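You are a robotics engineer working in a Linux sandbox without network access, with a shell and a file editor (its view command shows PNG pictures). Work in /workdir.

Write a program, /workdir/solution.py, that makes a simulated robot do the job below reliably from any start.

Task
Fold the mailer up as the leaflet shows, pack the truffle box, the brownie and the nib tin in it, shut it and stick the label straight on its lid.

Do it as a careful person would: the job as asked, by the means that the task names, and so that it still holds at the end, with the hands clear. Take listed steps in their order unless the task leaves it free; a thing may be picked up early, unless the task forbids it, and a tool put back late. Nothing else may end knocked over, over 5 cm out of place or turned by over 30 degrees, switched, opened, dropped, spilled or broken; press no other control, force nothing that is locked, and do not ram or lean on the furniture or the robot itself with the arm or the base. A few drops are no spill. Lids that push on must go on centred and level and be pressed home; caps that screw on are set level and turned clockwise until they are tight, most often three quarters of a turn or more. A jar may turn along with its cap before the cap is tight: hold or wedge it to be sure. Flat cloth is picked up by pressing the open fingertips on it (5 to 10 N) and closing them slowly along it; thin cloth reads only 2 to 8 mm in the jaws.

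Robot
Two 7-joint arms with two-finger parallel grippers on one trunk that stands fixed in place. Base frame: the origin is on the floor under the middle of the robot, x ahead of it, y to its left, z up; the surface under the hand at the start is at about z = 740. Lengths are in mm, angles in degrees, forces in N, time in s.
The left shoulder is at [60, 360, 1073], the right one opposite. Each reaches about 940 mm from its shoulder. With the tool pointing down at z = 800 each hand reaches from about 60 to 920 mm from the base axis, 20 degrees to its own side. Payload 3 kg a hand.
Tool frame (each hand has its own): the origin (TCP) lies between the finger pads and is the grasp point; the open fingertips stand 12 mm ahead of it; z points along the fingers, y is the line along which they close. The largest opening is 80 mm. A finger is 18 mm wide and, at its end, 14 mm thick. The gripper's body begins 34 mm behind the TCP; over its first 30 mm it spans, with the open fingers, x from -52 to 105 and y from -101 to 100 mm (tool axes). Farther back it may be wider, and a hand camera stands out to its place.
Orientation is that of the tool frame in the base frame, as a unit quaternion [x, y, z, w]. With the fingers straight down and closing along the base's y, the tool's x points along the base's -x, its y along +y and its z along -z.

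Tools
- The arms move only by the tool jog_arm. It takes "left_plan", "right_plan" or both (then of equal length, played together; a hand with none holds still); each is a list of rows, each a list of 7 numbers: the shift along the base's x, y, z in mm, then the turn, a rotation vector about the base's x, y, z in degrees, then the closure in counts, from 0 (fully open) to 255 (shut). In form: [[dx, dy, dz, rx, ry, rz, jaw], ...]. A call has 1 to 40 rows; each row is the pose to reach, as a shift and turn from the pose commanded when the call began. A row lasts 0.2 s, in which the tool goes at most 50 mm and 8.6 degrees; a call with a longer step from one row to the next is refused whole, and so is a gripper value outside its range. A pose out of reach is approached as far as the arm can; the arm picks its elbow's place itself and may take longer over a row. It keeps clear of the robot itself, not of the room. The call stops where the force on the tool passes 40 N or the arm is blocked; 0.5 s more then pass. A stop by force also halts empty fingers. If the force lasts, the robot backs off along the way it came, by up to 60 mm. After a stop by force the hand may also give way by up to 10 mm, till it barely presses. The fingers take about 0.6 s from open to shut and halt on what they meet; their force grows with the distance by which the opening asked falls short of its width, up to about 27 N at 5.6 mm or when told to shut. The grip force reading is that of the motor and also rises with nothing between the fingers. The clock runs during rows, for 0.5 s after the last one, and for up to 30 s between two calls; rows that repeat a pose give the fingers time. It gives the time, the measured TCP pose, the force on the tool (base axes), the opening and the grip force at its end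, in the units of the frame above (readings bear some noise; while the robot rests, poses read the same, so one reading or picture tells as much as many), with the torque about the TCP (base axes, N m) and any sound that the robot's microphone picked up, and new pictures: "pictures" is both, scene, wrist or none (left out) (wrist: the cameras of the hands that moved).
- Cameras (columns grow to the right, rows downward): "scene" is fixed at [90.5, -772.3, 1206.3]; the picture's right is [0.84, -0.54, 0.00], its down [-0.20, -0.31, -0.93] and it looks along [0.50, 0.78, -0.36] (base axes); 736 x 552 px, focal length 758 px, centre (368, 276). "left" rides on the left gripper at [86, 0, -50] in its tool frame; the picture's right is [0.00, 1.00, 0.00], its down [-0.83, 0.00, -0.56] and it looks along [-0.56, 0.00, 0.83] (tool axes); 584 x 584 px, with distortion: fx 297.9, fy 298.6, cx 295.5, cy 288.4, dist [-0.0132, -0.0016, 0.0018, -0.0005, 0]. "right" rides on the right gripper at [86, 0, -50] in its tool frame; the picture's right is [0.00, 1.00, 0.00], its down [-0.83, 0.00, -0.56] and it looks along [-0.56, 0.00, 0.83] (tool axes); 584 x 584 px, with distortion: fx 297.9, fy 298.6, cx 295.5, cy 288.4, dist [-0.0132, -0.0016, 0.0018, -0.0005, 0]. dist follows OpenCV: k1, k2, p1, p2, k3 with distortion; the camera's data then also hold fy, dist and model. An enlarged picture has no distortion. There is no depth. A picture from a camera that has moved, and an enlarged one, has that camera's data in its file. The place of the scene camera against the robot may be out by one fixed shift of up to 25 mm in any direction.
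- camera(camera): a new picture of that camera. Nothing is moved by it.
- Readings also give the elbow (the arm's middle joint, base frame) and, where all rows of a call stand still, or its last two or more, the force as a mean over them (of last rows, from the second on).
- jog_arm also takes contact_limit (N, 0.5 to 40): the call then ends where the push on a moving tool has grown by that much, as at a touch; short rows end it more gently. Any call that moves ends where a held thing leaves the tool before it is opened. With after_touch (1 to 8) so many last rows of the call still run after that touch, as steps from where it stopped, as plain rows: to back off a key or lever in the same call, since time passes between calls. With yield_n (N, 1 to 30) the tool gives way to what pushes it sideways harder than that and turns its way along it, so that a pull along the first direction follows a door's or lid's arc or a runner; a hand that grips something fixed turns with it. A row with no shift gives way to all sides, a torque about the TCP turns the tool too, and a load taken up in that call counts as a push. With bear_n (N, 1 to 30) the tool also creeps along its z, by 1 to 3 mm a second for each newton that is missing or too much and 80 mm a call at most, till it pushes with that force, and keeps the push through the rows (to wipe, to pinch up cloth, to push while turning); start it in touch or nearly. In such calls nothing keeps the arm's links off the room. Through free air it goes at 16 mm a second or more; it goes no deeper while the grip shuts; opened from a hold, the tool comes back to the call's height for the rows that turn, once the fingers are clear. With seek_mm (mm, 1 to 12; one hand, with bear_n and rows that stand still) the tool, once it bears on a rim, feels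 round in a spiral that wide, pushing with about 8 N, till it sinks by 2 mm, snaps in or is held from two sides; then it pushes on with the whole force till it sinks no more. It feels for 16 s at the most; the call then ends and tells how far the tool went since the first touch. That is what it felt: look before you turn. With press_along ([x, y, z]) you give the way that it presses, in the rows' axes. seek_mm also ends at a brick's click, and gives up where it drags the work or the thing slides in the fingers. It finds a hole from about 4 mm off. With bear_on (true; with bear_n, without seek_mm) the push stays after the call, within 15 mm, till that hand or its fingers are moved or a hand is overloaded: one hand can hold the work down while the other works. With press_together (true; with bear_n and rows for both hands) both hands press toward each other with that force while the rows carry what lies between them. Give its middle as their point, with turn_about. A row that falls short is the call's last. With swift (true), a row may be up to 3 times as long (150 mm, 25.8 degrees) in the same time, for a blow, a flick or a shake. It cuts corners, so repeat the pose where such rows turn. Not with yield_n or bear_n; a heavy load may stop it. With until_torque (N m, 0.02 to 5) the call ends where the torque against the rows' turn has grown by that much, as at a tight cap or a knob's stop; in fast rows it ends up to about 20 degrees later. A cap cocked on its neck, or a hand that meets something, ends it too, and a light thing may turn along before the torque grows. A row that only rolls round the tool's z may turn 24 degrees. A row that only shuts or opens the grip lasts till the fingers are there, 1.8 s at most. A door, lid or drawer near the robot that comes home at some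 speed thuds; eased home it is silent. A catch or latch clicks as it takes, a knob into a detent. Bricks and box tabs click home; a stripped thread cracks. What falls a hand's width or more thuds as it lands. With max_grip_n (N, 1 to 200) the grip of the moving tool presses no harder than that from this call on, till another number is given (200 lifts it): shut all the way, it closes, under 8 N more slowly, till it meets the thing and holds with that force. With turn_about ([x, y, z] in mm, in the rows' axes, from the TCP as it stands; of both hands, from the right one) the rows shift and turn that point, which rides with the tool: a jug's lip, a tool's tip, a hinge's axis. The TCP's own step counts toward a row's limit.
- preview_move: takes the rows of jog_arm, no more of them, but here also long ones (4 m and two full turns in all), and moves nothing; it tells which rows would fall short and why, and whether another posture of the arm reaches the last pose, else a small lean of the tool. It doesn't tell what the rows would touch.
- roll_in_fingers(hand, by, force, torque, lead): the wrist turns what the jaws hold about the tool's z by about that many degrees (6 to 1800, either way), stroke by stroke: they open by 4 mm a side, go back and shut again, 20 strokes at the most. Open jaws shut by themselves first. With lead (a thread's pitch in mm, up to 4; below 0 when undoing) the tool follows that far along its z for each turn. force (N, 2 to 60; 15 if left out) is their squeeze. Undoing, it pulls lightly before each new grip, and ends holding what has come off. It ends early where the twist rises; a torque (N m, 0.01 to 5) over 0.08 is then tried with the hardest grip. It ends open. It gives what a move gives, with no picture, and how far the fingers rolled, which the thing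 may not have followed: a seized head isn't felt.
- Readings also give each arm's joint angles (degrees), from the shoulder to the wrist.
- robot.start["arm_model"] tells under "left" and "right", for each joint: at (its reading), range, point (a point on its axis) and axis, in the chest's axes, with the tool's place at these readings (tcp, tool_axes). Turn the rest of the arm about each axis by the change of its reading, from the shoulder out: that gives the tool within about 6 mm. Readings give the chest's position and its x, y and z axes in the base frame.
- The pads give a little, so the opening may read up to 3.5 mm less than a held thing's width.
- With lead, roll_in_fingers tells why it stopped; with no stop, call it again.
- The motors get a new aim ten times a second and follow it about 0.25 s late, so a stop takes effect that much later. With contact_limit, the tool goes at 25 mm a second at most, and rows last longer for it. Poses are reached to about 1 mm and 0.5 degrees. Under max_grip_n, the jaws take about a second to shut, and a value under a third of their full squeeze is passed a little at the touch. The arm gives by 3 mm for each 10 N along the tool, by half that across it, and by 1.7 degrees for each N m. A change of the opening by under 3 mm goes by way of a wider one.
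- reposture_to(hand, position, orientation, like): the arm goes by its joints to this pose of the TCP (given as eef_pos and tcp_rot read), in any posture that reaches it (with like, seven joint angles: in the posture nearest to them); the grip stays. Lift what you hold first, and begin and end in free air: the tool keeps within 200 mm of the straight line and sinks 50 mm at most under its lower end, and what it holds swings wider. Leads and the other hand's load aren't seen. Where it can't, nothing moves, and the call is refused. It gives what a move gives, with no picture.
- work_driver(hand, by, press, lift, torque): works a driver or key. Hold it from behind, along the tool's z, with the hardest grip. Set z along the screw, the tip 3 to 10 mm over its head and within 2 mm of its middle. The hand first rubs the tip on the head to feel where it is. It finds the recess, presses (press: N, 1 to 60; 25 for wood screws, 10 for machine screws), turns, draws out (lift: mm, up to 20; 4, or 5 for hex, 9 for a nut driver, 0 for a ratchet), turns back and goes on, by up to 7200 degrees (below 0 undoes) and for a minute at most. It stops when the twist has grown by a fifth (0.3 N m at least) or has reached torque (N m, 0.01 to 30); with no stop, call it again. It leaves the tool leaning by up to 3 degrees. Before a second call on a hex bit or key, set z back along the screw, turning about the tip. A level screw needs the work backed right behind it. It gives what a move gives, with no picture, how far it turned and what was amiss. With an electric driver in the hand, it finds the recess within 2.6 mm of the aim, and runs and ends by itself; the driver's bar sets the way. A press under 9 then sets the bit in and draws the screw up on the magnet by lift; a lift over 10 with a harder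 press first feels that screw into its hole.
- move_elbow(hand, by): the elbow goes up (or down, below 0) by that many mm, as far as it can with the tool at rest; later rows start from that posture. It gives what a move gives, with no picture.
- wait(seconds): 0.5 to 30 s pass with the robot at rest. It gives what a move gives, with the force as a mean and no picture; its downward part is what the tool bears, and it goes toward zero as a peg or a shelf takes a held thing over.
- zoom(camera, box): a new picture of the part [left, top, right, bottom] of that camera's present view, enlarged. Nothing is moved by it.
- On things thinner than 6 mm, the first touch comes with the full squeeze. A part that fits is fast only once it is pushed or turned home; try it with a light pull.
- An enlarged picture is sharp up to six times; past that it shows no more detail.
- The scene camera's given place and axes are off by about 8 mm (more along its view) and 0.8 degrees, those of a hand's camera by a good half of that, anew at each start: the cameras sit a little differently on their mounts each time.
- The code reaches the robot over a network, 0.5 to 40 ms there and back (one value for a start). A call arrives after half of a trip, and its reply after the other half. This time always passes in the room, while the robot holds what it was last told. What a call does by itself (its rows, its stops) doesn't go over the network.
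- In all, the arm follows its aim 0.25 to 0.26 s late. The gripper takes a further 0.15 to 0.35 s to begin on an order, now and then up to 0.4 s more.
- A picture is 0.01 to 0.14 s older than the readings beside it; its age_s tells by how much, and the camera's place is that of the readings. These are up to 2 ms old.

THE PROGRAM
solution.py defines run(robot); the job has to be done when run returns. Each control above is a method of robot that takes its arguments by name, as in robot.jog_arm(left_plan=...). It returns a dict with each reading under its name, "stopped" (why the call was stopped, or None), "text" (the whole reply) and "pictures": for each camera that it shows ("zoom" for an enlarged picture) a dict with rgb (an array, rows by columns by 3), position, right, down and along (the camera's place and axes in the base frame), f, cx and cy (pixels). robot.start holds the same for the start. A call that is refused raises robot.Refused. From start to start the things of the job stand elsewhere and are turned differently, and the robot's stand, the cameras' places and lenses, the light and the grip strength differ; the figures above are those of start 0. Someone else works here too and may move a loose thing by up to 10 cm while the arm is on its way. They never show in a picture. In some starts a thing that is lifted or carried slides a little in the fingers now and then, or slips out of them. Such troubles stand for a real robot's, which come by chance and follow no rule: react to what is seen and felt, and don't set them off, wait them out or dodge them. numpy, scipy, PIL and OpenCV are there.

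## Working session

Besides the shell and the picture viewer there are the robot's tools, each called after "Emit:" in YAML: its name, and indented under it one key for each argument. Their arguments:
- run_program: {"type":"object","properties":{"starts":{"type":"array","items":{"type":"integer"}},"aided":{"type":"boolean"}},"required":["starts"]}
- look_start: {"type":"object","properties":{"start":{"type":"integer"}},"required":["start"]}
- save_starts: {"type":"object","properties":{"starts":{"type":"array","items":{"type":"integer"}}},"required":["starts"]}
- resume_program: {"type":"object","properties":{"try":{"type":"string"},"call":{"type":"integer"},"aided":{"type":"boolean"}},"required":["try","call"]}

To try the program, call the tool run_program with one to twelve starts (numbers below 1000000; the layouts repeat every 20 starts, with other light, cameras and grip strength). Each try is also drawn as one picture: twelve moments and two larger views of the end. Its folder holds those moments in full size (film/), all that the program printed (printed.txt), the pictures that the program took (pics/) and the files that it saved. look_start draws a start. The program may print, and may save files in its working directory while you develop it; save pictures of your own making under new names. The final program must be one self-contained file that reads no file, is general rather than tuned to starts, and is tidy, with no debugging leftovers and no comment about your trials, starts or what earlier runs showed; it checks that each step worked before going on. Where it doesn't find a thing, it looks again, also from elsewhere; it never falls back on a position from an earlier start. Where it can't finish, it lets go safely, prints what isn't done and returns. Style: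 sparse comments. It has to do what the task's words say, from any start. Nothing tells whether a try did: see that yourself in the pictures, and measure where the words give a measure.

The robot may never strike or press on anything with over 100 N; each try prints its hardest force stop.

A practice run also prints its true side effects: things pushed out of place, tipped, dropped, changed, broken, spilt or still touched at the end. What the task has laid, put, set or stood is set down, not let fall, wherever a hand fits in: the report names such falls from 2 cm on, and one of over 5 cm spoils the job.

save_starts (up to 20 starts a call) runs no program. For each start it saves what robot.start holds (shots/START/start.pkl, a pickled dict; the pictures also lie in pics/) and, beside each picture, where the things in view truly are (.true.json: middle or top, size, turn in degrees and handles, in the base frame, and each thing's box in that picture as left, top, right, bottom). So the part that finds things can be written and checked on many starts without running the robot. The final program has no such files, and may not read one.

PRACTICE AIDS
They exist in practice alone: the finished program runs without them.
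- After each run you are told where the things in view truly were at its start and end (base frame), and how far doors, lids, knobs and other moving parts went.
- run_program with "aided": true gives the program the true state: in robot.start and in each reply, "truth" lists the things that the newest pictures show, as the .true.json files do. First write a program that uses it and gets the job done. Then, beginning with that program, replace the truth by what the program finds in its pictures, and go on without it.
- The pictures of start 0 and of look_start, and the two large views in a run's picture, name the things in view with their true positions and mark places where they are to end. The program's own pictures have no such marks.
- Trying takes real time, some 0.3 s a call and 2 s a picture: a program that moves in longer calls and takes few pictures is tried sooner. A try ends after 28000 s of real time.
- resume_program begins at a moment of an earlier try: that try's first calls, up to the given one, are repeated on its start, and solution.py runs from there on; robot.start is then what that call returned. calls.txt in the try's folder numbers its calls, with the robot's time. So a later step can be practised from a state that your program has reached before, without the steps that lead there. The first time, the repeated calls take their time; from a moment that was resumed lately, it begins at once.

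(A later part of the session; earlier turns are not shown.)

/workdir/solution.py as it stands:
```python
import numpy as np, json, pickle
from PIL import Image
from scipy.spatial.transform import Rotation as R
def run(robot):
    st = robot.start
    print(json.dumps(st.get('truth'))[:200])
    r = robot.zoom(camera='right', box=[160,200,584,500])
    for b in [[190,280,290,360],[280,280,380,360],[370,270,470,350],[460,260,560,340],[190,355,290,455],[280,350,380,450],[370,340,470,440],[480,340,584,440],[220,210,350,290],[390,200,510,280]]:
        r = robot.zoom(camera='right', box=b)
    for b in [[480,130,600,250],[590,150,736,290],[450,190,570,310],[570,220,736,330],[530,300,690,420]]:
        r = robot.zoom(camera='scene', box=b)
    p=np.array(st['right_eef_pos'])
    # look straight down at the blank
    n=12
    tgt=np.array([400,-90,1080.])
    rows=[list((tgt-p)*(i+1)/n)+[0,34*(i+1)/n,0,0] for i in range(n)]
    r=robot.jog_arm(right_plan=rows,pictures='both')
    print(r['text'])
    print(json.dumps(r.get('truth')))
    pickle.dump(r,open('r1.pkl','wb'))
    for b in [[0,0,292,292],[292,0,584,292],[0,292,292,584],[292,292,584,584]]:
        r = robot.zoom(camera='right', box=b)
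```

View /tmp/top.png

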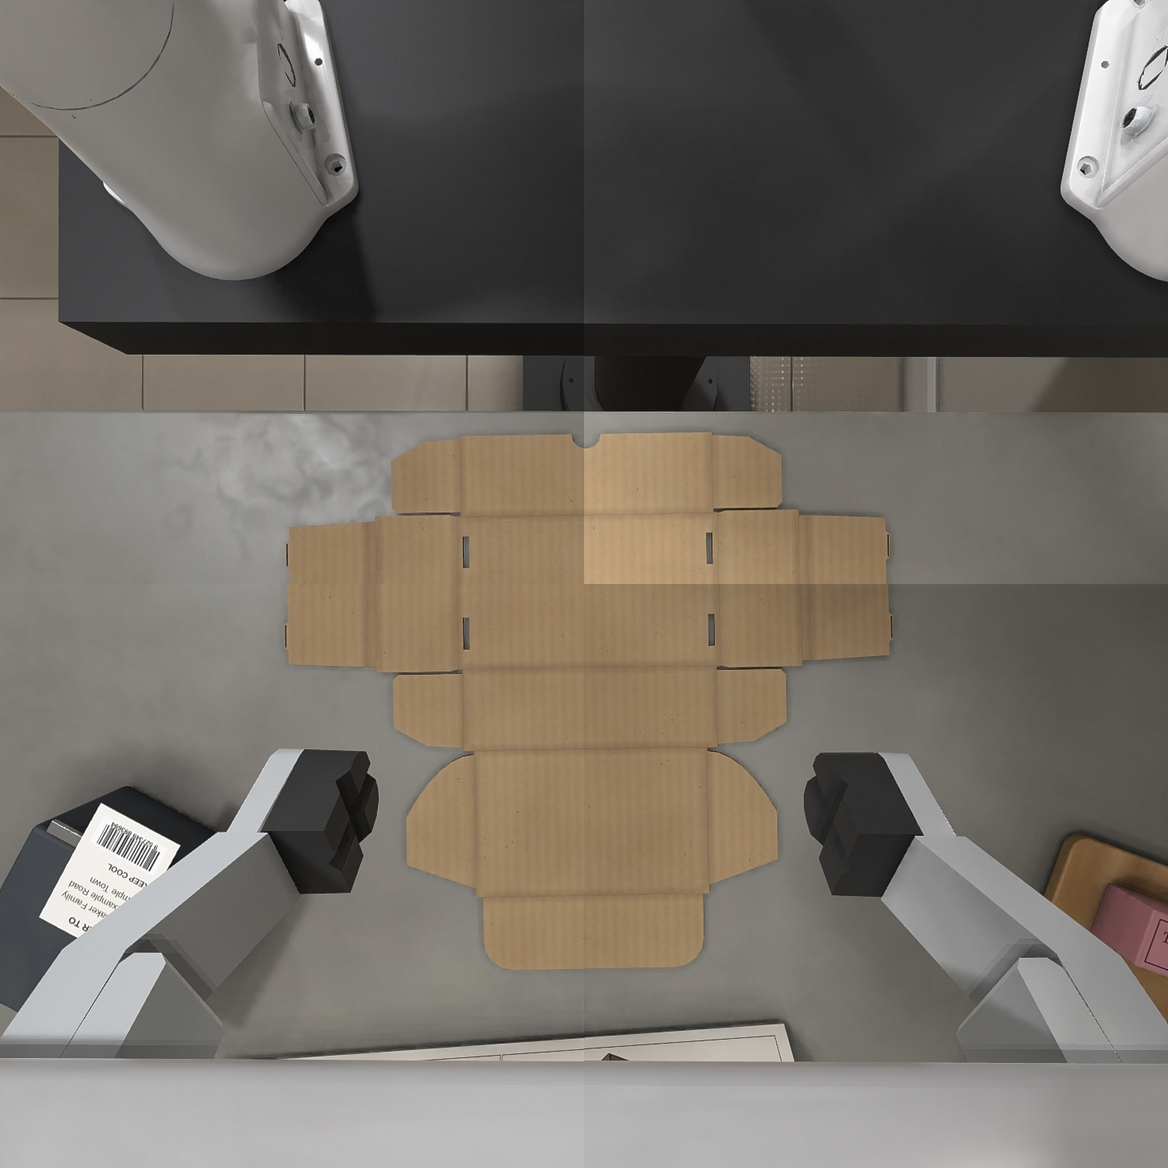

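View /workdir/runs/002_start0/film.png

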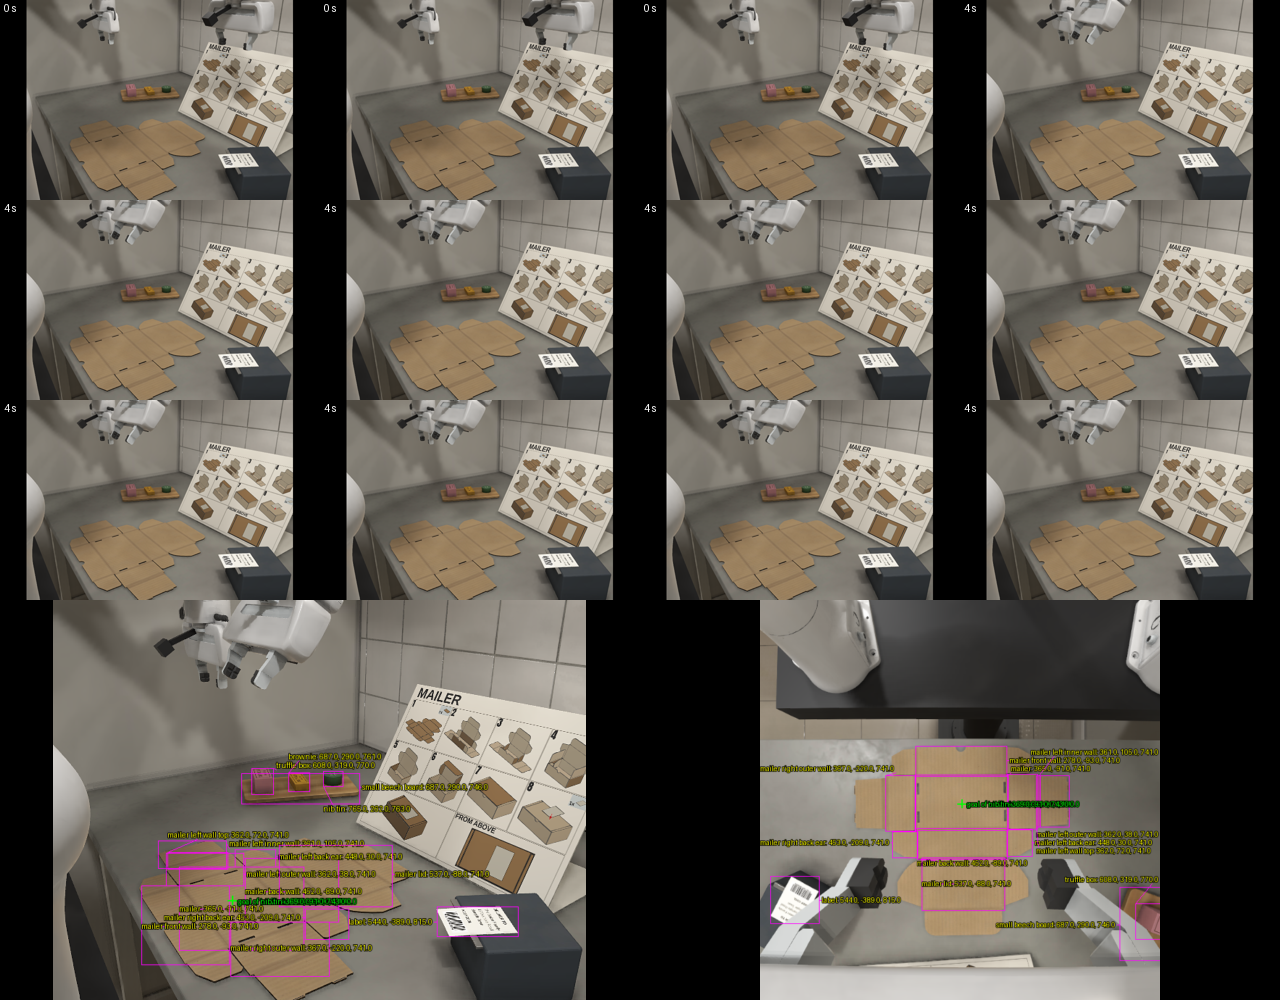

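```bash
cd /workdir; pip list 2>/dev/null | head -50; which gcc g++ cc clang; python3 - <<'E'
import json,glob,numpy as np
# part geometry in the mailer's frame (u toward the lid, v left), averaged over the saved starts
acc={}
for i in range(20):
    T={}
    for f in glob.glob(f'shots/{i}/pics/*.true.json'):
        for t in json.load(open(f))['things']: T[t['name']]=t
    m=T['mailer']; a=np.radians(m['yaw']+90); c=np.array(m['centre'])
    Rm=np.array([[np.cos(a),-np.sin(a),0],[np.sin(a),np.cos(a),0],[0,0,1]])
    for n,t in T.items():
        if 'pivot' in t:
            acc.setdefault(n,[]).append(np.r_[Rm.T@(np.array(t['pivot'])-c),Rm.T@(np.array(t['centre'])-c),Rm.T@np.array(t['axis'])])
for n,v in sorted(acc.items()): print(n,len(v),np.round(np.mean(v,0),1))
E
```

```text
mailer back wall 15 [56.4  0.1  0.  86.9  0.2  0.   0.  -1.   0. ]
mailer front wall 5 [-56.6  -0.2  -0.2 -86.7  -0.1  -0.2   0.    1.    0. ]
mailer left back ear 4 [ 87.8  94.7   0.   85.8 119.5   0.    1.   -0.    0. ]
mailer left front ear 6 [-87.9  94.8  -0.2 -85.8 119.7  -0.2   1.   -0.    0. ]
mailer left inner wall 13 [-2.000e-01  1.662e+02  0.000e+00 -3.000e-01  1.963e+02 -1.000e-01
  1.000e+00  0.000e+00  0.000e+00]
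mailer left lid wing 6 [170.6  87.7   0.  172.6 110.1   0.    1.    0.    0. ]
mailer left outer wall 5 [ -0.2  98.1   0.    0.  129.2   0.    1.   -0.    0. ]
mailer left wall top 8 [-1.000e-01  1.594e+02  0.000e+00  0.000e+00  1.630e+02  0.000e+00
  1.000e+00 -0.000e+00  0.000e+00]
mailer lid 14 [117.4   0.3   0.  172.4   0.5   0.    0.   -1.    0. ]
mailer right back ear 16 [  88.   -94.5    0.    86.  -119.5    0.    -1.    -0.     0. ]
mailer right front ear 10 [-8.78e+01 -9.51e+01 -1.00e-01 -8.56e+01 -1.20e+02 -1.00e-01 -1.00e+00
 -0.00e+00  0.00e+00]
mailer right inner wall 13 [   0.5 -165.8    0.     0.6 -195.9    0.    -1.    -0.     0. ]
mailer right lid wing 16 [ 170.9  -86.2    0.   173.4 -108.7    0.    -1.    -0.     0. ]
mailer right outer wall 16 [   0.2  -98.2    0.     0.3 -128.9    0.    -1.    -0.     0. ]
mailer right wall top 16 [   0.3 -159.2    0.     0.2 -162.7    0.    -1.    -0.     0. ]
mailer tuck flap 7 [226.9   1.    0.  253.9   1.2   0.    0.   -1.    0. ]which: no gcc in (/usr/local/sbin:/usr/local/bin:/usr/sbin:/usr/bin:/sbin:/bin)
which: no g++ in (/usr/local/sbin:/usr/local/bin:/usr/sbin:/usr/bin:/sbin:/bin)
which: no cc in (/usr/local/sbin:/usr/local/bin:/usr/sbin:/usr/bin:/sbin:/bin)
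which: no clang in (/usr/local/sbin:/usr/local/bin:/usr/sbin:/usr/bin:/sbin:/bin)
```

```bash
mkdir -p /workdir/dev; cd /workdir/dev; cat > lib0.py <<'E'
import numpy as np, json, pickle, time
from scipy.spatial.transform import Rotation as Rot
np.set_printoptions(precision=1, suppress=True, linewidth=200)
DOWN = np.diag([-1., 1., -1.])
def rx(a): return Rot.from_euler('x', a, degrees=True).as_matrix()
def ry(a): return Rot.from_euler('y', a, degrees=True).as_matrix()
def rz(a): return Rot.from_euler('z', a, degrees=True).as_matrix()
def rotvec(M): return np.degrees(Rot.from_matrix(M).as_rotvec())
def rotmat(v): return Rot.from_rotvec(np.radians(v)).as_matrix()
def V(*a): return np.array(a, float)
def jaw_of(w): return float(np.clip(255 * (1 - w / 80.), 0, 255))

class Bot:
    def __init__(s, robot):
        s.robot = robot; s.cmd = {}; s.jaw = {}; s.n = 0
        s.take(robot.start, False)
        for h in ('left', 'right'):
            s.cmd[h] = s.pose(h)
            w = s.r[h + '_grip_width']
            s.jaw[h] = 255 if w < 6 else 0 if w > 78 else jaw_of(w)
    def take(s, r, count=True):
        s.n += count
        if 'left_eef_pos' in r: s.r = r
        if r.get('truth'): s.truth = {t['name']: t for t in r['truth']}
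        return r
    def pose(s, h): return V(*s.r[h + '_eef_pos']), Rot.from_quat(s.r[h + '_tcp_rot']).as_matrix()
    def force(s, h): return V(*s.r[h + '_contact_force'])
    def sync(s, h): s.cmd[h] = s.pose(h)
    def call(s, name, **k): return s.take(getattr(s.robot, name)(**k))
    def play(s, paths, **kw):
        """paths: hand -> list of (p, R, jaw), one a row"""
        n = max(len(p) for p in paths.values())
        paths = {h: p + [p[-1]] * (n - len(p)) for h, p in paths.items()}
        pics = kw.pop('pictures', None)
        for i in range(0, n, 40):
            a = dict(kw)
            if pics and i + 40 >= n: a['pictures'] = pics
            for h, path in paths.items():
                p0, R0 = s.cmd[h]
                a[h + '_plan'] = [[*map(float, p - p0), *map(float, rotvec(R @ R0.T)), int(round(j))] for p, R, j in path[i:i + 40]]
            r = s.call('jog_arm', **a)
            for h, path in paths.items():
                p, R, j = path[min(i + 39, n - 1)]
                s.jaw[h] = j
                s.cmd[h] = s.pose(h) if r['stopped'] or 'bear_n' in kw else (p, R)
            if r['stopped']: break
        return r
    def line(s, h, way, step=40., turn=7., start=None):
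        p0, R0, j0 = start or (*s.cmd[h], s.jaw[h]); out = []
        for w in way:
            p = p0 if w[0] is None else V(*w[0]); R = R0 if len(w) < 2 or w[1] is None else w[1]
            j = j0 if len(w) < 3 or w[2] is None else w[2]
            st = w[3] if len(w) > 3 else step
            v = rotvec(R @ R0.T)
            n = max(1, int(np.ceil(max(np.linalg.norm(p - p0) / st, np.linalg.norm(v) / turn) - 1e-6)))
            out += [(p0 + (p - p0) * k / n, rotmat(v * k / n) @ R0, j) for k in range(1, n + 1)]
            p0, R0, j0 = p, R, j
        return out
    def go(s, h, *way, step=40., turn=7., hold=0, **kw):
        rows = s.line(h, way, step, turn)
        return s.play({h: rows + [rows[-1]] * hold}, **kw)
    def go2(s, ways, step=40., turn=7., hold=0, **kw):
        P = {h: s.line(h, w, step, turn) for h, w in ways.items()}
        return s.play({h: r + [r[-1]] * hold for h, r in P.items()}, **kw)
    def show(s, tag='', hands=('left', 'right')):
        t = f"[{s.n}] {tag} t={s.r['clock']:.1f} stop={s.r.get('stopped')}"
        for h in hands:
            p, R = s.pose(h)
            t += f" | {h[0]} p={p} e={p - s.cmd[h][0]} er={rotvec(R @ s.cmd[h][1].T)} F={s.force(h)} w={s.r[h + '_grip_width']}"
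        snd = [l for l in s.r['text'].split('\n') if 'sound' in l or 'hear' in l]
        print(t, *snd)
    def angles(s):
        print('    ', {n[7:]: t['now'] for n, t in s.truth.items() if 'now' in t and abs(t['now']) > .4}, [(t['centre'], t['yaw'], t['tilt']) for n, t in s.truth.items() if n == 'mailer'])
E
cat > e1.py <<'E'
def run(robot):
    b = Bot(robot); t0=time.time()
    b.go('right', ([400,-90,1000], ry(34)@DOWN, 0), hold=3)
    b.show('top')
    Z=[]
    r=b.call('camera',camera='right'); Z.append(r['pictures']['right'])
    for x in (100,230,360):
        for y in (170,300,430):
            r=b.call('zoom',camera='right',box=[x,y,x+135,y+135]); Z.append(r['pictures']['zoom'])
    pickle.dump(Z,open('Z.pkl','wb'))
    print(time.time()-t0)
    # fingertip shape by touching the table
    P=V(380,0,0)
    b.go('right',([500,-300,1000],DOWN,255))
    b.go('left',([380,290,800],DOWN,255),hold=2); b.show('ready')
    for nm,R in [('0',DOWN)]+[(f'y{a}',ry(a)@DOWN) for a in (10,20,30,45,55,-15,-30)]+[(f'x{a}',rx(a)@DOWN) for a in (10,20,-20)]:
        b.go('left',([380,290,775],R),([380,290,760],R),hold=2)
        b.show(nm+' pre',['left'])
        b.go('left',([380,290,738],R),step=1,contact_limit=3)
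        b.show(nm,['left'])
        b.call('wait',seconds=0.6); b.show(nm,['left'])
        b.go('left',([380,290,775],R))
    print(time.time()-t0)
    print(b.r['text'])
E
cat lib0.py e1.py > ../solution.py
```

```text
(no output)
```

Emit:
run_program:
  starts: [0]
  aided: true

```text
start 0: the program ran to its end; ended at 82 s after 57 calls; force stops 0; side effects: none; picture: runs/003_start0/film.png
truly, at the start (base frame, mm): mailer middle [365.0, -91.0, 741.0], turned -89.0 degrees; truffle box middle [608.0, 319.0, 770.0], turned -20.0 degrees; mailer inside top [369.0, -91.0, 743.0], turned -89.0 degrees; brownie middle [687.0, 290.0, 761.0], turned -17.0 degrees; nib tin middle [765.0, 262.0, 763.0], turned 70.0 degrees; label middle [544.0, -389.0, 815.0], turned -118.0 degrees; mailer leaflet middle [797.0, -147.0, 873.0], turned -86.0 degrees; small beech board middle [687.0, 290.0, 746.0], turned 70.0 degrees; label feeder middle [582.0, -409.0, 777.0], turned -118.0 degrees; mailer right lid wing middle [540.0, -197.0, 741.0], turned to 0.0 degrees (shut 90.0, open 0.0); mailer tuck flap middle [619.0, -86.0, 741.0], turned to -0.0 degrees (shut 90.0, open 0.0); mailer left inner wall middle [361.0, 105.0, 741.0], turned to 0.0 degrees (shut 90.0, open 0.0); mailer lid middle [537.0, -88.0, 741.0], turned to -0.0 degrees (shut 90.0, open 0.0); mailer right back ear middle [453.0, -209.0, 741.0], turned to 0.0 degrees (shut 90.0, open 0.0); mailer left wall top middle [362.0, 72.0, 741.0], turned to 0.0 degrees (shut 90.0, open 0.0); mailer left back ear middle [448.0, 30.0, 741.0], turned to 0.0 degrees (shut 90.0, open 0.0)
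truly, at the end (base frame, mm): mailer middle [365.0, -91.0, 741.0], turned -89.0 degrees; truffle box middle [608.0, 319.0, 770.0], turned -20.0 degrees; mailer inside top [369.0, -91.0, 743.0], turned -89.0 degrees; brownie middle [687.0, 290.0, 761.0], turned -17.0 degrees; nib tin middle [765.0, 262.0, 763.0], turned 70.0 degrees; label middle [544.0, -389.0, 815.0], turned -118.0 degrees; mailer left inner wall middle [361.0, 105.0, 741.0], turned to 0.0 degrees (shut 90.0, open 0.0); mailer left wall top middle [362.0, 72.0, 741.0], turned to 0.0 degrees (shut 90.0, open 0.0); mailer left outer wall middle [362.0, 38.0, 741.0], turned to -0.0 degrees (shut 90.0, open 0.0); label feeder middle [582.0, -409.0, 777.0], turned -118.0 degrees; mailer left back ear middle [448.0, 30.0, 741.0], turned to 0.0 degrees (shut 90.0, open 0.0); mailer right back ear middle [453.0, -209.0, 741.0], turned to 0.0 degrees (shut 90.0, open 0.0); mailer right lid wing middle [540.0, -197.0, 741.0], turned to 0.0 degrees (shut 90.0, open 0.0); mailer left front ear middle [277.0, 27.0, 741.0], turned to -0.0 degrees (shut 90.0, open 0.0); mailer right inner wall middle [368.0, -287.0, 741.0], turned to 0.0 degrees (shut 90.0, open 0.0); mailer right wall top middle [368.0, -254.0, 741.0], turned to 0.0 degrees (shut 90.0, open 0.0)
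truly, parts that move: mailer right lid wing turns from 90 (shut) to 0 (open) degrees: 0 at the start, 0 to 0 on the way, 0 at the end; mailer tuck flap turns from 90 (shut) to 0 (open) degrees: -0 at the start, -0 to -0 on the way, -0 at the end; mailer left inner wall turns from 90 (shut) to 0 (open) degrees: 0 at the start, 0 to 0 on the way, 0 at the end; mailer lid turns from 90 (shut) to 0 (open) degrees: -0 at the start, -0 to -0 on the way, -0 at the end; mailer right back ear turns from 90 (shut) to 0 (open) degrees: 0 at the start, 0 to 0 on the way, 0 at the end; mailer left wall top turns from 90 (shut) to 0 (open) degrees: 0 at the start, 0 to 0 on the way, 0 at the end; mailer left back ear turns from 90 (shut) to 0 (open) degrees: 0 at the start, 0 to 0 on the way, 0 at the end; mailer back wall turns from 90 (shut) to 0 (open) degrees: -0 at the start, -0 to -0 on the way, -0 at the end
by as much as was asked; the commanded pose now lies on the row's line, as far along as the tool got | l p=[381.3 288.6 754.1] e=[0. 0. 0.] er=[0. 0. 0.] F=[0.1 0.2 0.6] w=0.0
[40] y-15 t=47.7 stop=None | l p=[381.9 289.4 754.3] e=[0.6 0.8 0.2] er=[0. 0. 0.] F=[ 0.7 -0.1  0.7] w=0.0
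[42] y-30 pre t=49.3 stop=None | l p=[380.6 291.  774.4] e=[ 0.6  1.  14.4] er=[ 0.3 10.8 -0.1] F=[ 0.1 -0.2  0.2] w=0.0
[43] y-30 t=52.3 stop=None | l p=[382.4 288.9 766.3] e=[ 2.4 -1.1 28.3] er=[ 0.6 11.2 -0.1] F=[-0.7  0.2  0.4] w=0.0
[44] y-30 t=53.4 stop=None | l p=[382.4 288.8 766.3] e=[ 2.4 -1.2 28.3] er=[ 0.6 11.2 -0.1] F=[-0.6 -0.7  0.4] w=0.0
[46] x10 pre t=57.5 stop=None | l p=[381.2 287.5 788. ] e=[ 1.2 -2.5 28. ] er=[ 0.4 11.4  1.7] F=[0.2 0.3 0.4] w=0.0
[47] x10 t=62.4 stop=None | l p=[382.1 288.7 766.5] e=[ 2.1 -1.3 28.5] er=[ 0.4 11.4  1.8] F=[-0.5 -0.5 -0.2] w=0.0
[48] x10 t=63.5 stop=None | l p=[382.1 288.6 766.6] e=[ 2.1 -1.4 28.6] er=[ 0.4 11.4  1.8] F=[ 0.  -0.1 -0.1] w=0.0
[50] x20 pre t=65.8 stop=None | l p=[381.  287.6 788.1] e=[ 1.  -2.4 28.1] er=[ 0.5 10.8  3.8] F=[0.6 0.1 0.1] w=0.0
[51] x20 t=70.7 stop=None | l p=[381.9 288.6 766.5] e=[ 1.9 -1.4 28.5] er=[ 0.5 10.8  3.8] F=[0.2 0.3 0. ] w=0.0
[52] x20 t=71.9 stop=None | l p=[381.9 288.6 766.5] e=[ 1.9 -1.4 28.5] er=[ 0.5 10.8  3.8] F=[-0.5 -0.2 -0.5] w=0.0
[54] x-20 pre t=74.9 stop=None | l p=[382.1 289.2 787.7] e=[ 2.1 -0.8 27.7] er=[ 0.6 10.6 -4. ] F=[-0.1  0.5 -0.7] w=0.0
[55] x-20 t=79.9 stop=None | l p=[381.3 289.  765.7] e=[ 1.3 -1.  27.7] er=[ 0.6 10.6 -4. ] F=[-0.9  0.1  0.2] w=0.0
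[56] x-20 t=81.0 stop=None | l p=[381.2 289.  765.7] e=[ 1.2 -1.  27.7] er=[ 0.6 10.6 -4. ] F=[ 0.4 -0.8  0.2] w=0.0
101.11749911308289
clock: 81.7
left_eef_pos: [381.0, 285.2, 802.8]
left_tcp_rot: [0.018, 0.981, -0.167, -0.097]
left_contact_force: [-0.1, -0.4, 0.8]
left_wrist_torque: [0.03, 0.01, -0.01]
left_grip_width: 0.0
left_grip_force: 16.7
left_joint angles: [63.0, 12.2, -51.0, 157.3, 56.5, 37.4, -42.3]
left_elbow: [168.9, 285.3, 1369.2]
right_eef_pos: [502.3, -303.4, 1000.0]
right_tcp_rot: [0.001, 1.0, 0.002, 0.0]
right_contact_force: [-0.1, -1.5, -0.4]
right_wrist_torque: [0.01, 0.03, -0.02]
right_grip_width: 0.2
right_grip_force: 20.6
right_joint angles: [4.6, -12.0, 2.7, 143.4, 0.9, 48.5, 6.7]
right_elbow: [77.3, -353.6, 1398.6]
left joints allow a turn about the tool's z of: [170.0, -170.0]
chest position: [0.2, -0.3, 1073.0]
chest axes: [[1.0, 0.0, -0.0002], [0.0, 1.0, 0.0003], [0.0002, -0.0003, 1.0]]
```

```bash
cd /workdir; cut -c1-420 runs/003_start0/printed.txt | head -34; python3 - <<'E'
import pickle,cv2,numpy as np
Z=pickle.load(open('runs/003_start0/Z.pkl','rb'))
S=3
u=np.arange(-130,300,1/S); v=np.arange(-245,245,1/S)
U,Vv=np.meshgrid(u,v,indexing='ij')
a=np.radians(1.2)
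X=365+np.cos(a)*U-np.sin(a)*Vv; Y=-91+np.sin(a)*U+np.cos(a)*Vv
P=np.stack([X,Y,np.full_like(X,743)],-1)
out=np.zeros(U.shape+(3,),np.uint8)
for z in Z[1:]:
    d=P-z['position']; w=d@z['along']
    x=(z['cx']+z['f']*(d@z['right'])/w).astype('f4'); y=(z['cy']+z['f']*(d@z['down'])/w).astype('f4')
    im=cv2.remap(z['rgb'],x,y,cv2.INTER_LINEAR); m=(x>0)&(y>0)&(x<583)&(y<583)
    out[m]=im[m]
cv2.imwrite('/tmp/rect.png',out[...,::-1]); print(out.shape)
E
```

```text
[1] top t=2.8 stop=None | l p=[ 501.2  307.5 1012. ] e=[0.  0.  0.1] er=[0.  0.  0.1] F=[-0.3  0.2 -0.1] w=79.8 | r p=[ 399.4  -92.8 1000.2] e=[-0.6 -2.8  0.2] er=[-0.   0.1 -0.1] F=[0.2 0.  0.4] w=79.9
14.31158447265625
[13] ready t=7.3 stop=None | l p=[382.6 292.1 799.1] e=[ 2.6  2.1 -0.9] er=[0.  0.2 0.1] F=[-0.6 -0.5  0.6] w=0.0 | r p=[ 502.2 -302.9 1000.5] e=[ 2.2 -2.9  0.5] er=[ 0.1 -0.1 -0.1] F=[ 0.4 -1.2  0.5] w=0.2
[14] 0 pre t=8.7 stop=None | l p=[382.4 291.2 759.4] e=[ 2.4  1.2 -0.6] er=[0.  0.2 0.1] F=[-0.4 -0.3 -0.3] w=0.0
[15] 0 t=11.2 stop=stopped in row 10 (left hand): the force on the tool changed by as much as was asked; the commanded pose now lies on the row's line, as far along as the tool got | l p=[380.1 289.3 752.3] e=[0. 0. 0.] er=[0. 0. 0.] F=[-0.1  0.2  0.4] w=0.0
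[16] 0 t=12.3 stop=None | l p=[380.2 289.3 752.3] e=[0.1 0.  0. ] er=[0. 0. 0.] F=[0.5 0.2 0.1] w=0.0
[18] y10 pre t=14.6 stop=None | l p=[380.4 290.5 760.6] e=[0.4 0.5 0.6] er=[-0.1 -0.4  0.1] F=[ 0.  -0.1 -0.6] w=0.0
[19] y10 t=17.1 stop=stopped in row 10 (left hand): the force on the tool changed by as much as was asked; the commanded pose now lies on the row's line, as far along as the tool got | l p=[380.3 290.4 753.6] e=[0. 0. 0.] er=[0. 0. 0.] F=[0.1 0.2 0.3] w=0.0
[20] y10 t=18.3 stop=None | l p=[380.9 291.4 753.7] e=[0.6 1.  0.1] er=[0. 0. 0.] F=[-0.1  0.8  0.1] w=0.0
[22] y20 pre t=20.5 stop=None | l p=[380.1 290.7 760.2] e=[0.1 0.7 0.2] er=[ 0.1  0.1 -0.4] F=[ 0.8 -0.6 -0.2] w=0.0
[23] y20 t=22.5 stop=stopped in row 7 (left hand): the force on the tool changed by as much as was asked; the commanded pose now lies on the row's line, as far along as the tool got | l p=[380.2 289.6 754.5] e=[0. 0. 0.] er=[0. 0. 0.] F=[-0.8  0.  -0.7] w=0.0
[24] y20 t=23.6 stop=None | l p=[379.4 290.4 754.4] e=[-0.8  0.8 -0.1] er=[0. 0. 0.] F=[-0.3 -0.2  0.1] w=0.0
[26] y30 pre t=25.9 stop=None | l p=[378.4 289.1 760.6] e=[-1.6 -0.9  0.6] er=[-0.1  0.   0.1] F=[ 0.1 -1.   0.1] w=0.0
[27] y30 t=28.0 stop=stopped in row 8 (left hand): the force on the tool changed by as much as was asked; the commanded pose now lies on the row's line, as far along as the tool got | l p=[379.6 290.9 755. ] e=[0. 0. 0.] er=[0. 0. 0.] F=[ 0.7 -0.5  1. ] w=0.0
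[28] y30 t=29.1 stop=None | l p=[379.3 290.2 755.2] e=[-0.3 -0.7  0.2] er=[0. 0. 0.] F=[-0.3 -0.7 -0.6] w=0.0
[30] y45 pre t=31.6 stop=None | l p=[379.1 289.4 760. ] e=[-0.9 -0.6  0. ] er=[0.1 0.  0.1] F=[ 0.  -0.3  0.4] w=0.0
[31] y45 t=33.8 stop=stopped in row 9 (left hand): the force on the tool changed by as much as was asked; the commanded pose now lies on the row's line, as far along as the tool got | l p=[379.8 289.  755.1] e=[0. 0. 0.] er=[0. 0. 0.] F=[-0.3 -0.2 -0.1] w=0.0
[32] y45 t=35.0 stop=None | l p=[379.8 289.  755.1] e=[0. 0. 0.] er=[0. 0. 0.] F=[-0.1  0.6  0.6] w=0.0
[34] y55 pre t=37.2 stop=None | l p=[378.8 290.8 759.7] e=[-1.2  0.8 -0.3] er=[-0.2  0.   0.1] F=[-0.3 -0.1 -0.2] w=0.0
[35] y55 t=38.9 stop=stopped in row 6 (left hand): the force on the tool changed by as much as was asked; the commanded pose now lies on the row's line, as far along as the tool got | l p=[379.2 291.3 756.8] e=[0. 0. 0.] er=[0. 0. 0.] F=[ 0.8  0.1 -0.9] w=0.0
[36] y55 t=40.0 stop=None | l p=[379.2 291.4 756.8] e=[0.  0.1 0. ] er=[ 0.1  0.  -0.1] F=[-0.4  0.2  0.1] w=0.0
[38] y-15 pre t=44.1 stop=None | l p=[381.5 288.3 760.9] e=[ 1.5 -1.7  0.9] er=[-0.  -0.1  0.2] F=[ 0.2 -0.1  0. ] w=0.0
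[39] y-15 t=46.5 stop=stopped in row 9 (left hand): the force on the tool changed by as much as was asked; the commanded pose now lies on the row's line, as far along as the tool got | l p=[381.3 288.6 754.1] e=[0. 0. 0.] er=[0. 0. 0.] F=[0.1 0.2 0.6] w=0.0
[40] y-15 t=47.7 stop=None | l p=[381.9 289.4 754.3] e=[0.6 0.8 0.2] er=[0. 0. 0.] F=[ 0.7 -0.1  0.7] w=0.0
[42] y-30 pre t=49.3 stop=None | l p=[380.6 291.  774.4] e=[ 0.6  1.  14.4] er=[ 0.3 10.8 -0.1] F=[ 0.1 -0.2  0.2] w=0.0
[43] y-30 t=52.3 stop=None | l p=[382.4 288.9 766.3] e=[ 2.4 -1.1 28.3] er=[ 0.6 11.2 -0.1] F=[-0.7  0.2  0.4] w=0.0
[44] y-30 t=53.4 stop=None | l p=[382.4 288.8 766.3] e=[ 2.4 -1.2 28.3] er=[ 0.6 11.2 -0.1] F=[-0.6 -0.7  0.4] w=0.0
[46] x10 pre t=57.5 stop=None | l p=[381.2 287.5 788. ] e=[ 1.2 -2.5 28. ] er=[ 0.4 11.4  1.7] F=[0.2 0.3 0.4] w=0.0
[47] x10 t=62.4 stop=None | l p=[382.1 288.7 766.5] e=[ 2.1 -1.3 28.5] er=[ 0.4 11.4  1.8] F=[-0.5 -0.5 -0.2] w=0.0
[48] x10 t=63.5 stop=None | l p=[382.1 288.6 766.6] e=[ 2.1 -1.4 28.6] er=[ 0.4 11.4  1.8] F=[ 0.  -0.1 -0.1] w=0.0
[50] x20 pre t=65.8 stop=None | l p=[381.  287.6 788.1] e=[ 1.  -2.4 28.1] er=[ 0.5 10.8  3.8] F=[0.6 0.1 0.1] w=0.0
[51] x20 t=70.7 stop=None | l p=[381.9 288.6 766.5] e=[ 1.9 -1.4 28.5] er=[ 0.5 10.8  3.8] F=[0.2 0.3 0. ] w=0.0
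[52] x20 t=71.9 stop=None | l p=[381.9 288.6 766.5] e=[ 1.9 -1.4 28.5] er=[ 0.5 10.8  3.8] F=[-0.5 -0.2 -0.5] w=0.0
[54] x-20 pre t=74.9 stop=None | l p=[382.1 289.2 787.7] e=[ 2.1 -0.8 27.7] er=[ 0.6 10.6 -4. ] F=[-0.1  0.5 -0.7] w=0.0
(1290, 1470, 3)
```

View /tmp/rect.png

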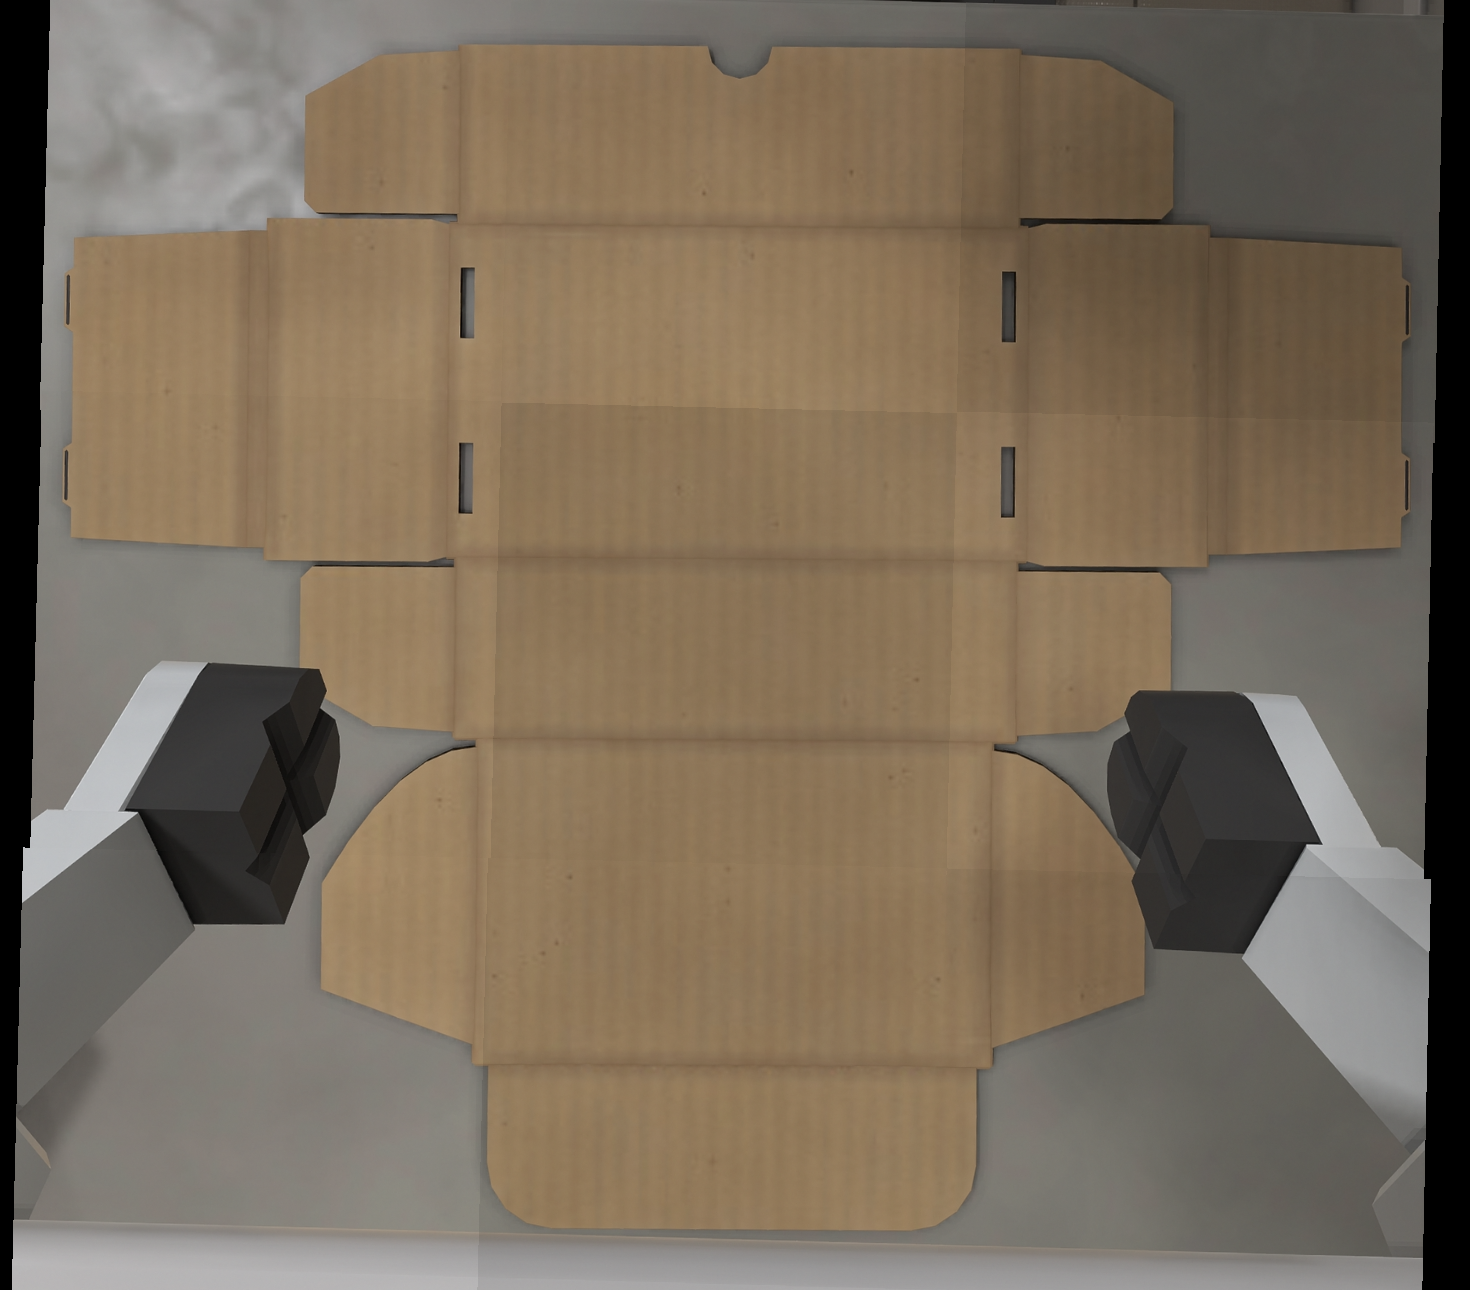

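```bash
cd /workdir/dev; cat >> lib0.py <<'E'
    def fix(s, h, p=None, R=None, n=2):
        for _ in range(n):
            q, Q = s.pose(h)
            p = s.cmd[h][0] if p is None else p; R = s.cmd[h][1] if R is None else R
            if np.linalg.norm(q - p) < .6: break
            s.sync(h); s.go(h, (p, R), hold=1)
        s.sync(h)
class Frame:
    def __init__(s, c, yaw): s.c = V(c[0], c[1], 740); s.R = rz(yaw); s.yaw = yaw
    def __call__(s, u, v, z): return s.c + s.R @ V(u, v, z)
    def inv(s, p): return s.R.T @ (p - s.c)
def true_frame(b):
    m = b.truth['mailer']; return Frame(m['centre'], m['yaw'] + 90)
E
sed -i "s/stop={s.r.get('stopped')}/stop={str(s.r.get('stopped'))[:60]}/" lib0.py
cat > e2.py <<'E'
def run(robot):
    b = Bot(robot); M = true_frame(b)
    RL = M.R @ rx(-35) @ rz(-90) @ DOWN
    RR = M.R @ DOWN
    b.go2({'left':[(M(20,80,150),RL,255),(M(20,80,25),RL)],'right':[(M(-135,-50,150),RR,255),(M(-135,-50,20),RR)]},hold=2,pictures='scene')
    b.show('pre'); b.angles()
    b.go('left',(M(20,80,10),RL),step=2,contact_limit=4); b.show('touch',['left'])
    b.sync('left'); b.go('left',(b.cmd['left'][0]-V(0,0,3),),hold=3); b.show('press',['left'])
    b.go('right',(M(-135,-50,8),RR),step=1.5,contact_limit=3); b.show('touch',['right'])
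    z=M.inv(b.pose('right')[0])[2]+.3
    b.go('right',(M(-115,-50,z),RR),step=1,contact_limit=3); b.show('edge',['right'])
    q=M.inv(b.pose('right')[0]); print(q)
    for du,dz in [(1,1),(1.5,4),(2.5,8),(4,13),(8,18),(20,25)]:
        b.go('right',(M(q[0]+du,q[1],q[2]+dz),RR),step=2,hold=2); b.show(f'{du},{dz}',['right']); b.angles()
    b.call('camera',camera='scene'); b.angles()
    for u in (-90,-75,-65,-50,-35):
        b.go('right',(M(u,-50,50),RR),step=8,hold=3); b.show(f'{u}',['right']); b.angles()
        b.go('right',(M(-125,-50,50),RR),step=10,hold=3); b.angles()
    b.call('wait',seconds=10); b.angles()
    b.call('camera',camera='scene'); b.angles()
E
cat lib0.py e2.py > ../solution.py
```

```text
(no output)
```

Emit:
run_program:
  starts: [19]
  aided: true

```text
start 19: the program ran to its end; ended at 58 s after 24 calls; force stops 0; side effects: post box is still touched; picture: runs/004_start19/film.png
truly, at the start (base frame, mm): mailer middle [503.0, 12.0, 741.0], turned -96.0 degrees; truffle box middle [825.0, 437.0, 770.0], turned -135.0 degrees; mailer inside top [507.0, 11.0, 743.0], turned -96.0 degrees; brownie middle [765.0, 377.0, 761.0], turned -132.0 degrees; nib tin middle [706.0, 319.0, 763.0], turned -45.0 degrees; label middle [711.0, -360.0, 815.0], turned -76.0 degrees; mailer right outer wall middle [489.0, -116.0, 741.0], turned to -0.0 degrees (shut 90.0, open 0.0); mailer right wall top middle [485.0, -150.0, 741.0], turned to 0.0 degrees (shut 90.0, open 0.0); mailer right front ear middle [405.0, -98.0, 741.0], turned to -0.0 degrees (shut 90.0, open 0.0); mailer right back ear middle [575.0, -117.0, 741.0], turned to 0.0 degrees (shut 90.0, open 0.0); mailer right inner wall middle [481.0, -183.0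, 741.0], turned to 0.0 degrees (shut 90.0, open 0.0); mailer front wall middle [417.0, 21.0, 741.0], turned to 0.0 degrees (shut 90.0, open 0.0); mailer back wall middle [590.0, 2.0, 741.0], turned to -0.0 degrees (shut 90.0, open 0.0); mailer left inner wall middle [524.0, 207.0, 741.0], turned to 0.0 degrees (shut 90.0, open 0.0); mailer left wall top middle [521.0, 174.0, 741.0], turned to 0.0 degrees (shut 90.0, open 0.0); mailer right lid wing middle [663.0, -116.0, 741.0], turned to 0.0 degrees (shut 90.0, open 0.0)
truly, at the end (base frame, mm): mailer middle [504.0, 11.0, 741.0], turned -97.0 degrees; truffle box middle [825.0, 437.0, 770.0], turned -135.0 degrees; mailer inside top [508.0, 11.0, 743.0], turned -97.0 degrees; brownie middle [765.0, 377.0, 761.0], turned -132.0 degrees; nib tin middle [706.0, 319.0, 763.0], turned -45.0 degrees; label middle [711.0, -360.0, 815.0], turned -76.0 degrees; mailer left outer wall middle [519.0, 140.0, 742.0], turned to 0.0 degrees (shut 90.0, open 0.0); mailer front wall middle [418.0, 21.0, 742.0], turned to 0.0 degrees (shut 90.0, open 0.0); mailer left back ear middle [603.0, 121.0, 742.0], turned to 0.0 degrees (shut 90.0, open 0.0); mailer left wall top middle [523.0, 173.0, 742.0], turned to -0.0 degrees (shut 90.0, open 0.0); mailer right front ear middle [406.0, -98.0, 742.0], turned to -0.0 degrees (shut 90.0, open 0.0); mailer back wall middle [591.0, 1.0, 741.0], turned to 0.0 degrees (shut 90.0, open 0.0); mailer left front ear middle [433.0, 140.0, 742.0], turned to -0.0 degrees (shut 90.0, open 0.0); mailer left inner wall middle [527.0, 206.0, 742.0], turned to -0.0 degrees (shut 90.0, open 0.0); mailer right outer wall middle [490.0, -117.0, 742.0], turned to 0.0 degrees (shut 90.0, open 0.0); mailer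 left lid wing middle [689.0, 100.0, 741.0], turned to 0.0 degrees (shut 90.0, open 0.0)
truly, parts that move: mailer right outer wall turns from 90 (shut) to 0 (open) degrees: -0 at the start, -0 to -0 on the way, 0 at the end; mailer right wall top turns from 90 (shut) to 0 (open) degrees: 0 at the start, 0 to 0 on the way, -0 at the end; mailer right front ear turns from 90 (shut) to 0 (open) degrees: -0 at the start, -0 to -0 on the way, -0 at the end; mailer right back ear turns from 90 (shut) to 0 (open) degrees: 0 at the start, 0 to 0 on the way, 0 at the end; mailer right inner wall turns from 90 (shut) to 0 (open) degrees: 0 at the start, 0 to 0 on the way, 0 at the end; mailer front wall turns from 90 (shut) to 0 (open) degrees: 0 at the start, 0 to 0 on the way, 0 at the end; mailer back wall turns from 90 (shut) to 0 (open) degrees: -0 at the start, -0 to -0 on the way, 0 at the end; mailer left inner wall turns from 90 (shut) to 0 (open) degrees: 0 at the start, 0 to 0 on the way, -0 at the end
758.2] e=[0. 0. 0.] er=[0. 0. 0.] F=[ 0.5 -0.1  0.3] w=0.0
[3] press t=7.9 stop=None | l p=[531.4  88.4 758. ] e=[0.  0.  2.8] er=[-0.  -0.2 -0.1] F=[ 1.2 -0.2  6.9] w=0.0
[4] touch t=10.0 stop=None | r p=[364.6 -23.6 748.1] e=[1.1 0.  0.1] er=[0. 0. 0.] F=[-0.5 -0.1 -0.5] w=0.1
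[5] edge t=11.7 stop=stopped in row 6 (right hand): the force on the tool changed | r p=[367.8 -23.4 748.3] e=[0. 0. 0.] er=[0. 0. 0.] F=[-0.6 -0.4  0.6] w=0.1
[-130.8  -49.3    8.3]
[6] 1,1 t=12.8 stop=None | r p=[367.8 -23.4 748.4] e=[-1.   0.1 -0.9] er=[-0.1  0.1  0.2] F=[-3.2  0.6 -2.2] w=0.1
     {} [([503.0, 12.0, 741.0], -96.0, 0)]
[7] 1.5,4 t=14.2 stop=None | r p=[368.1 -23.7 750.9] e=[-1.2 -0.1 -1.4] er=[-0.2  0.1  0.2] F=[-2.9  0.5 -3.1] w=0.1
     {} [([503.0, 12.0, 741.0], -96.0, 0)]
[8] 2.5,8 t=15.7 stop=None | r p=[370.4 -23.9 756.2] e=[ 0.1 -0.2 -0.1] er=[0. 0. 0.] F=[-0.1 -0.8  0.3] w=0.1
     {} [([503.0, 12.0, 741.0], -96.0, 0)]
[9] 4,13 t=17.2 stop=None | r p=[371.6 -24.  761. ] e=[-0.2 -0.2 -0.3] er=[0. 0. 0.] F=[-0.1 -0.4  0.4] w=0.1
     {} [([503.0, 12.0, 741.0], -96.0, 0)]
[10] 8,18 t=18.9 stop=None | r p=[375.8 -24.5 767.1] e=[ 0.  -0.3  0.8] er=[0. 0. 0.] F=[ 0.2 -0.4 -0.2] w=0.1
     {} [([503.0, 12.0, 741.0], -96.0, 0)]
[11] 20,25 t=21.3 stop=None | r p=[387.9 -26.2 772.7] e=[ 0.2 -0.7 -0.6] er=[0. 0. 0.] F=[-0.3 -0.2 -1.1] w=0.1
     {} [([503.0, 12.0, 741.0], -96.0, 0)]
     {} [([503.0, 12.0, 741.0], -96.0, 0)]
[13] -90 t=23.2 stop=None | r p=[408.2 -28.7 790. ] e=[-0.1 -0.4  0. ] er=[0. 0. 0.] F=[-0.4 -0.6  0.4] w=0.1
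     {} [([503.0, 12.0, 741.0], -96.0, 0)]
     {} [([503.0, 12.0, 741.0], -96.0, 0)]
[15] -75 t=27.7 stop=None | r p=[424.  -30.  790.2] e=[ 0.8 -0.1  0.2] er=[0. 0. 0.] F=[0.4 0.  0. ] w=0.1
     {} [([504.0, 12.0, 741.0], -96.0, 0)]
     {} [([504.0, 12.0, 741.0], -96.0, 0)]
[17] -65 t=32.5 stop=None | r p=[433.9 -30.8 790.3] e=[0.8 0.1 0.3] er=[0. 0. 0.] F=[-0.6  0.  -0.3] w=0.1
     {} [([504.0, 12.0, 741.0], -96.0, 0)]
     {} [([504.0, 12.0, 741.0], -97.0, 0)]
[19] -50 t=38.0 stop=None | r p=[447.7 -32.3 789.8] e=[-0.3  0.2 -0.2] er=[0. 0. 0.] F=[-0.2  0.1  0.7] w=0.1
     {} [([504.0, 12.0, 741.0], -97.0, 0)]
     {} [([504.0, 12.0, 741.0], -97.0, 0)]
[21] -35 t=44.2 stop=None | r p=[463.1 -34.6 789.4] e=[ 0.1 -0.5 -0.6] er=[0. 0. 0.] F=[-0.2  0.6  0.1] w=0.1
     {} [([504.0, 12.0, 741.0], -97.0, 0)]
     {} [([504.0, 11.0, 741.0], -97.0, 0)]
     {} [([504.0, 11.0, 741.0], -97.0, 0)]
     {} [([504.0, 11.0, 741.0], -97.0, 0)]
```

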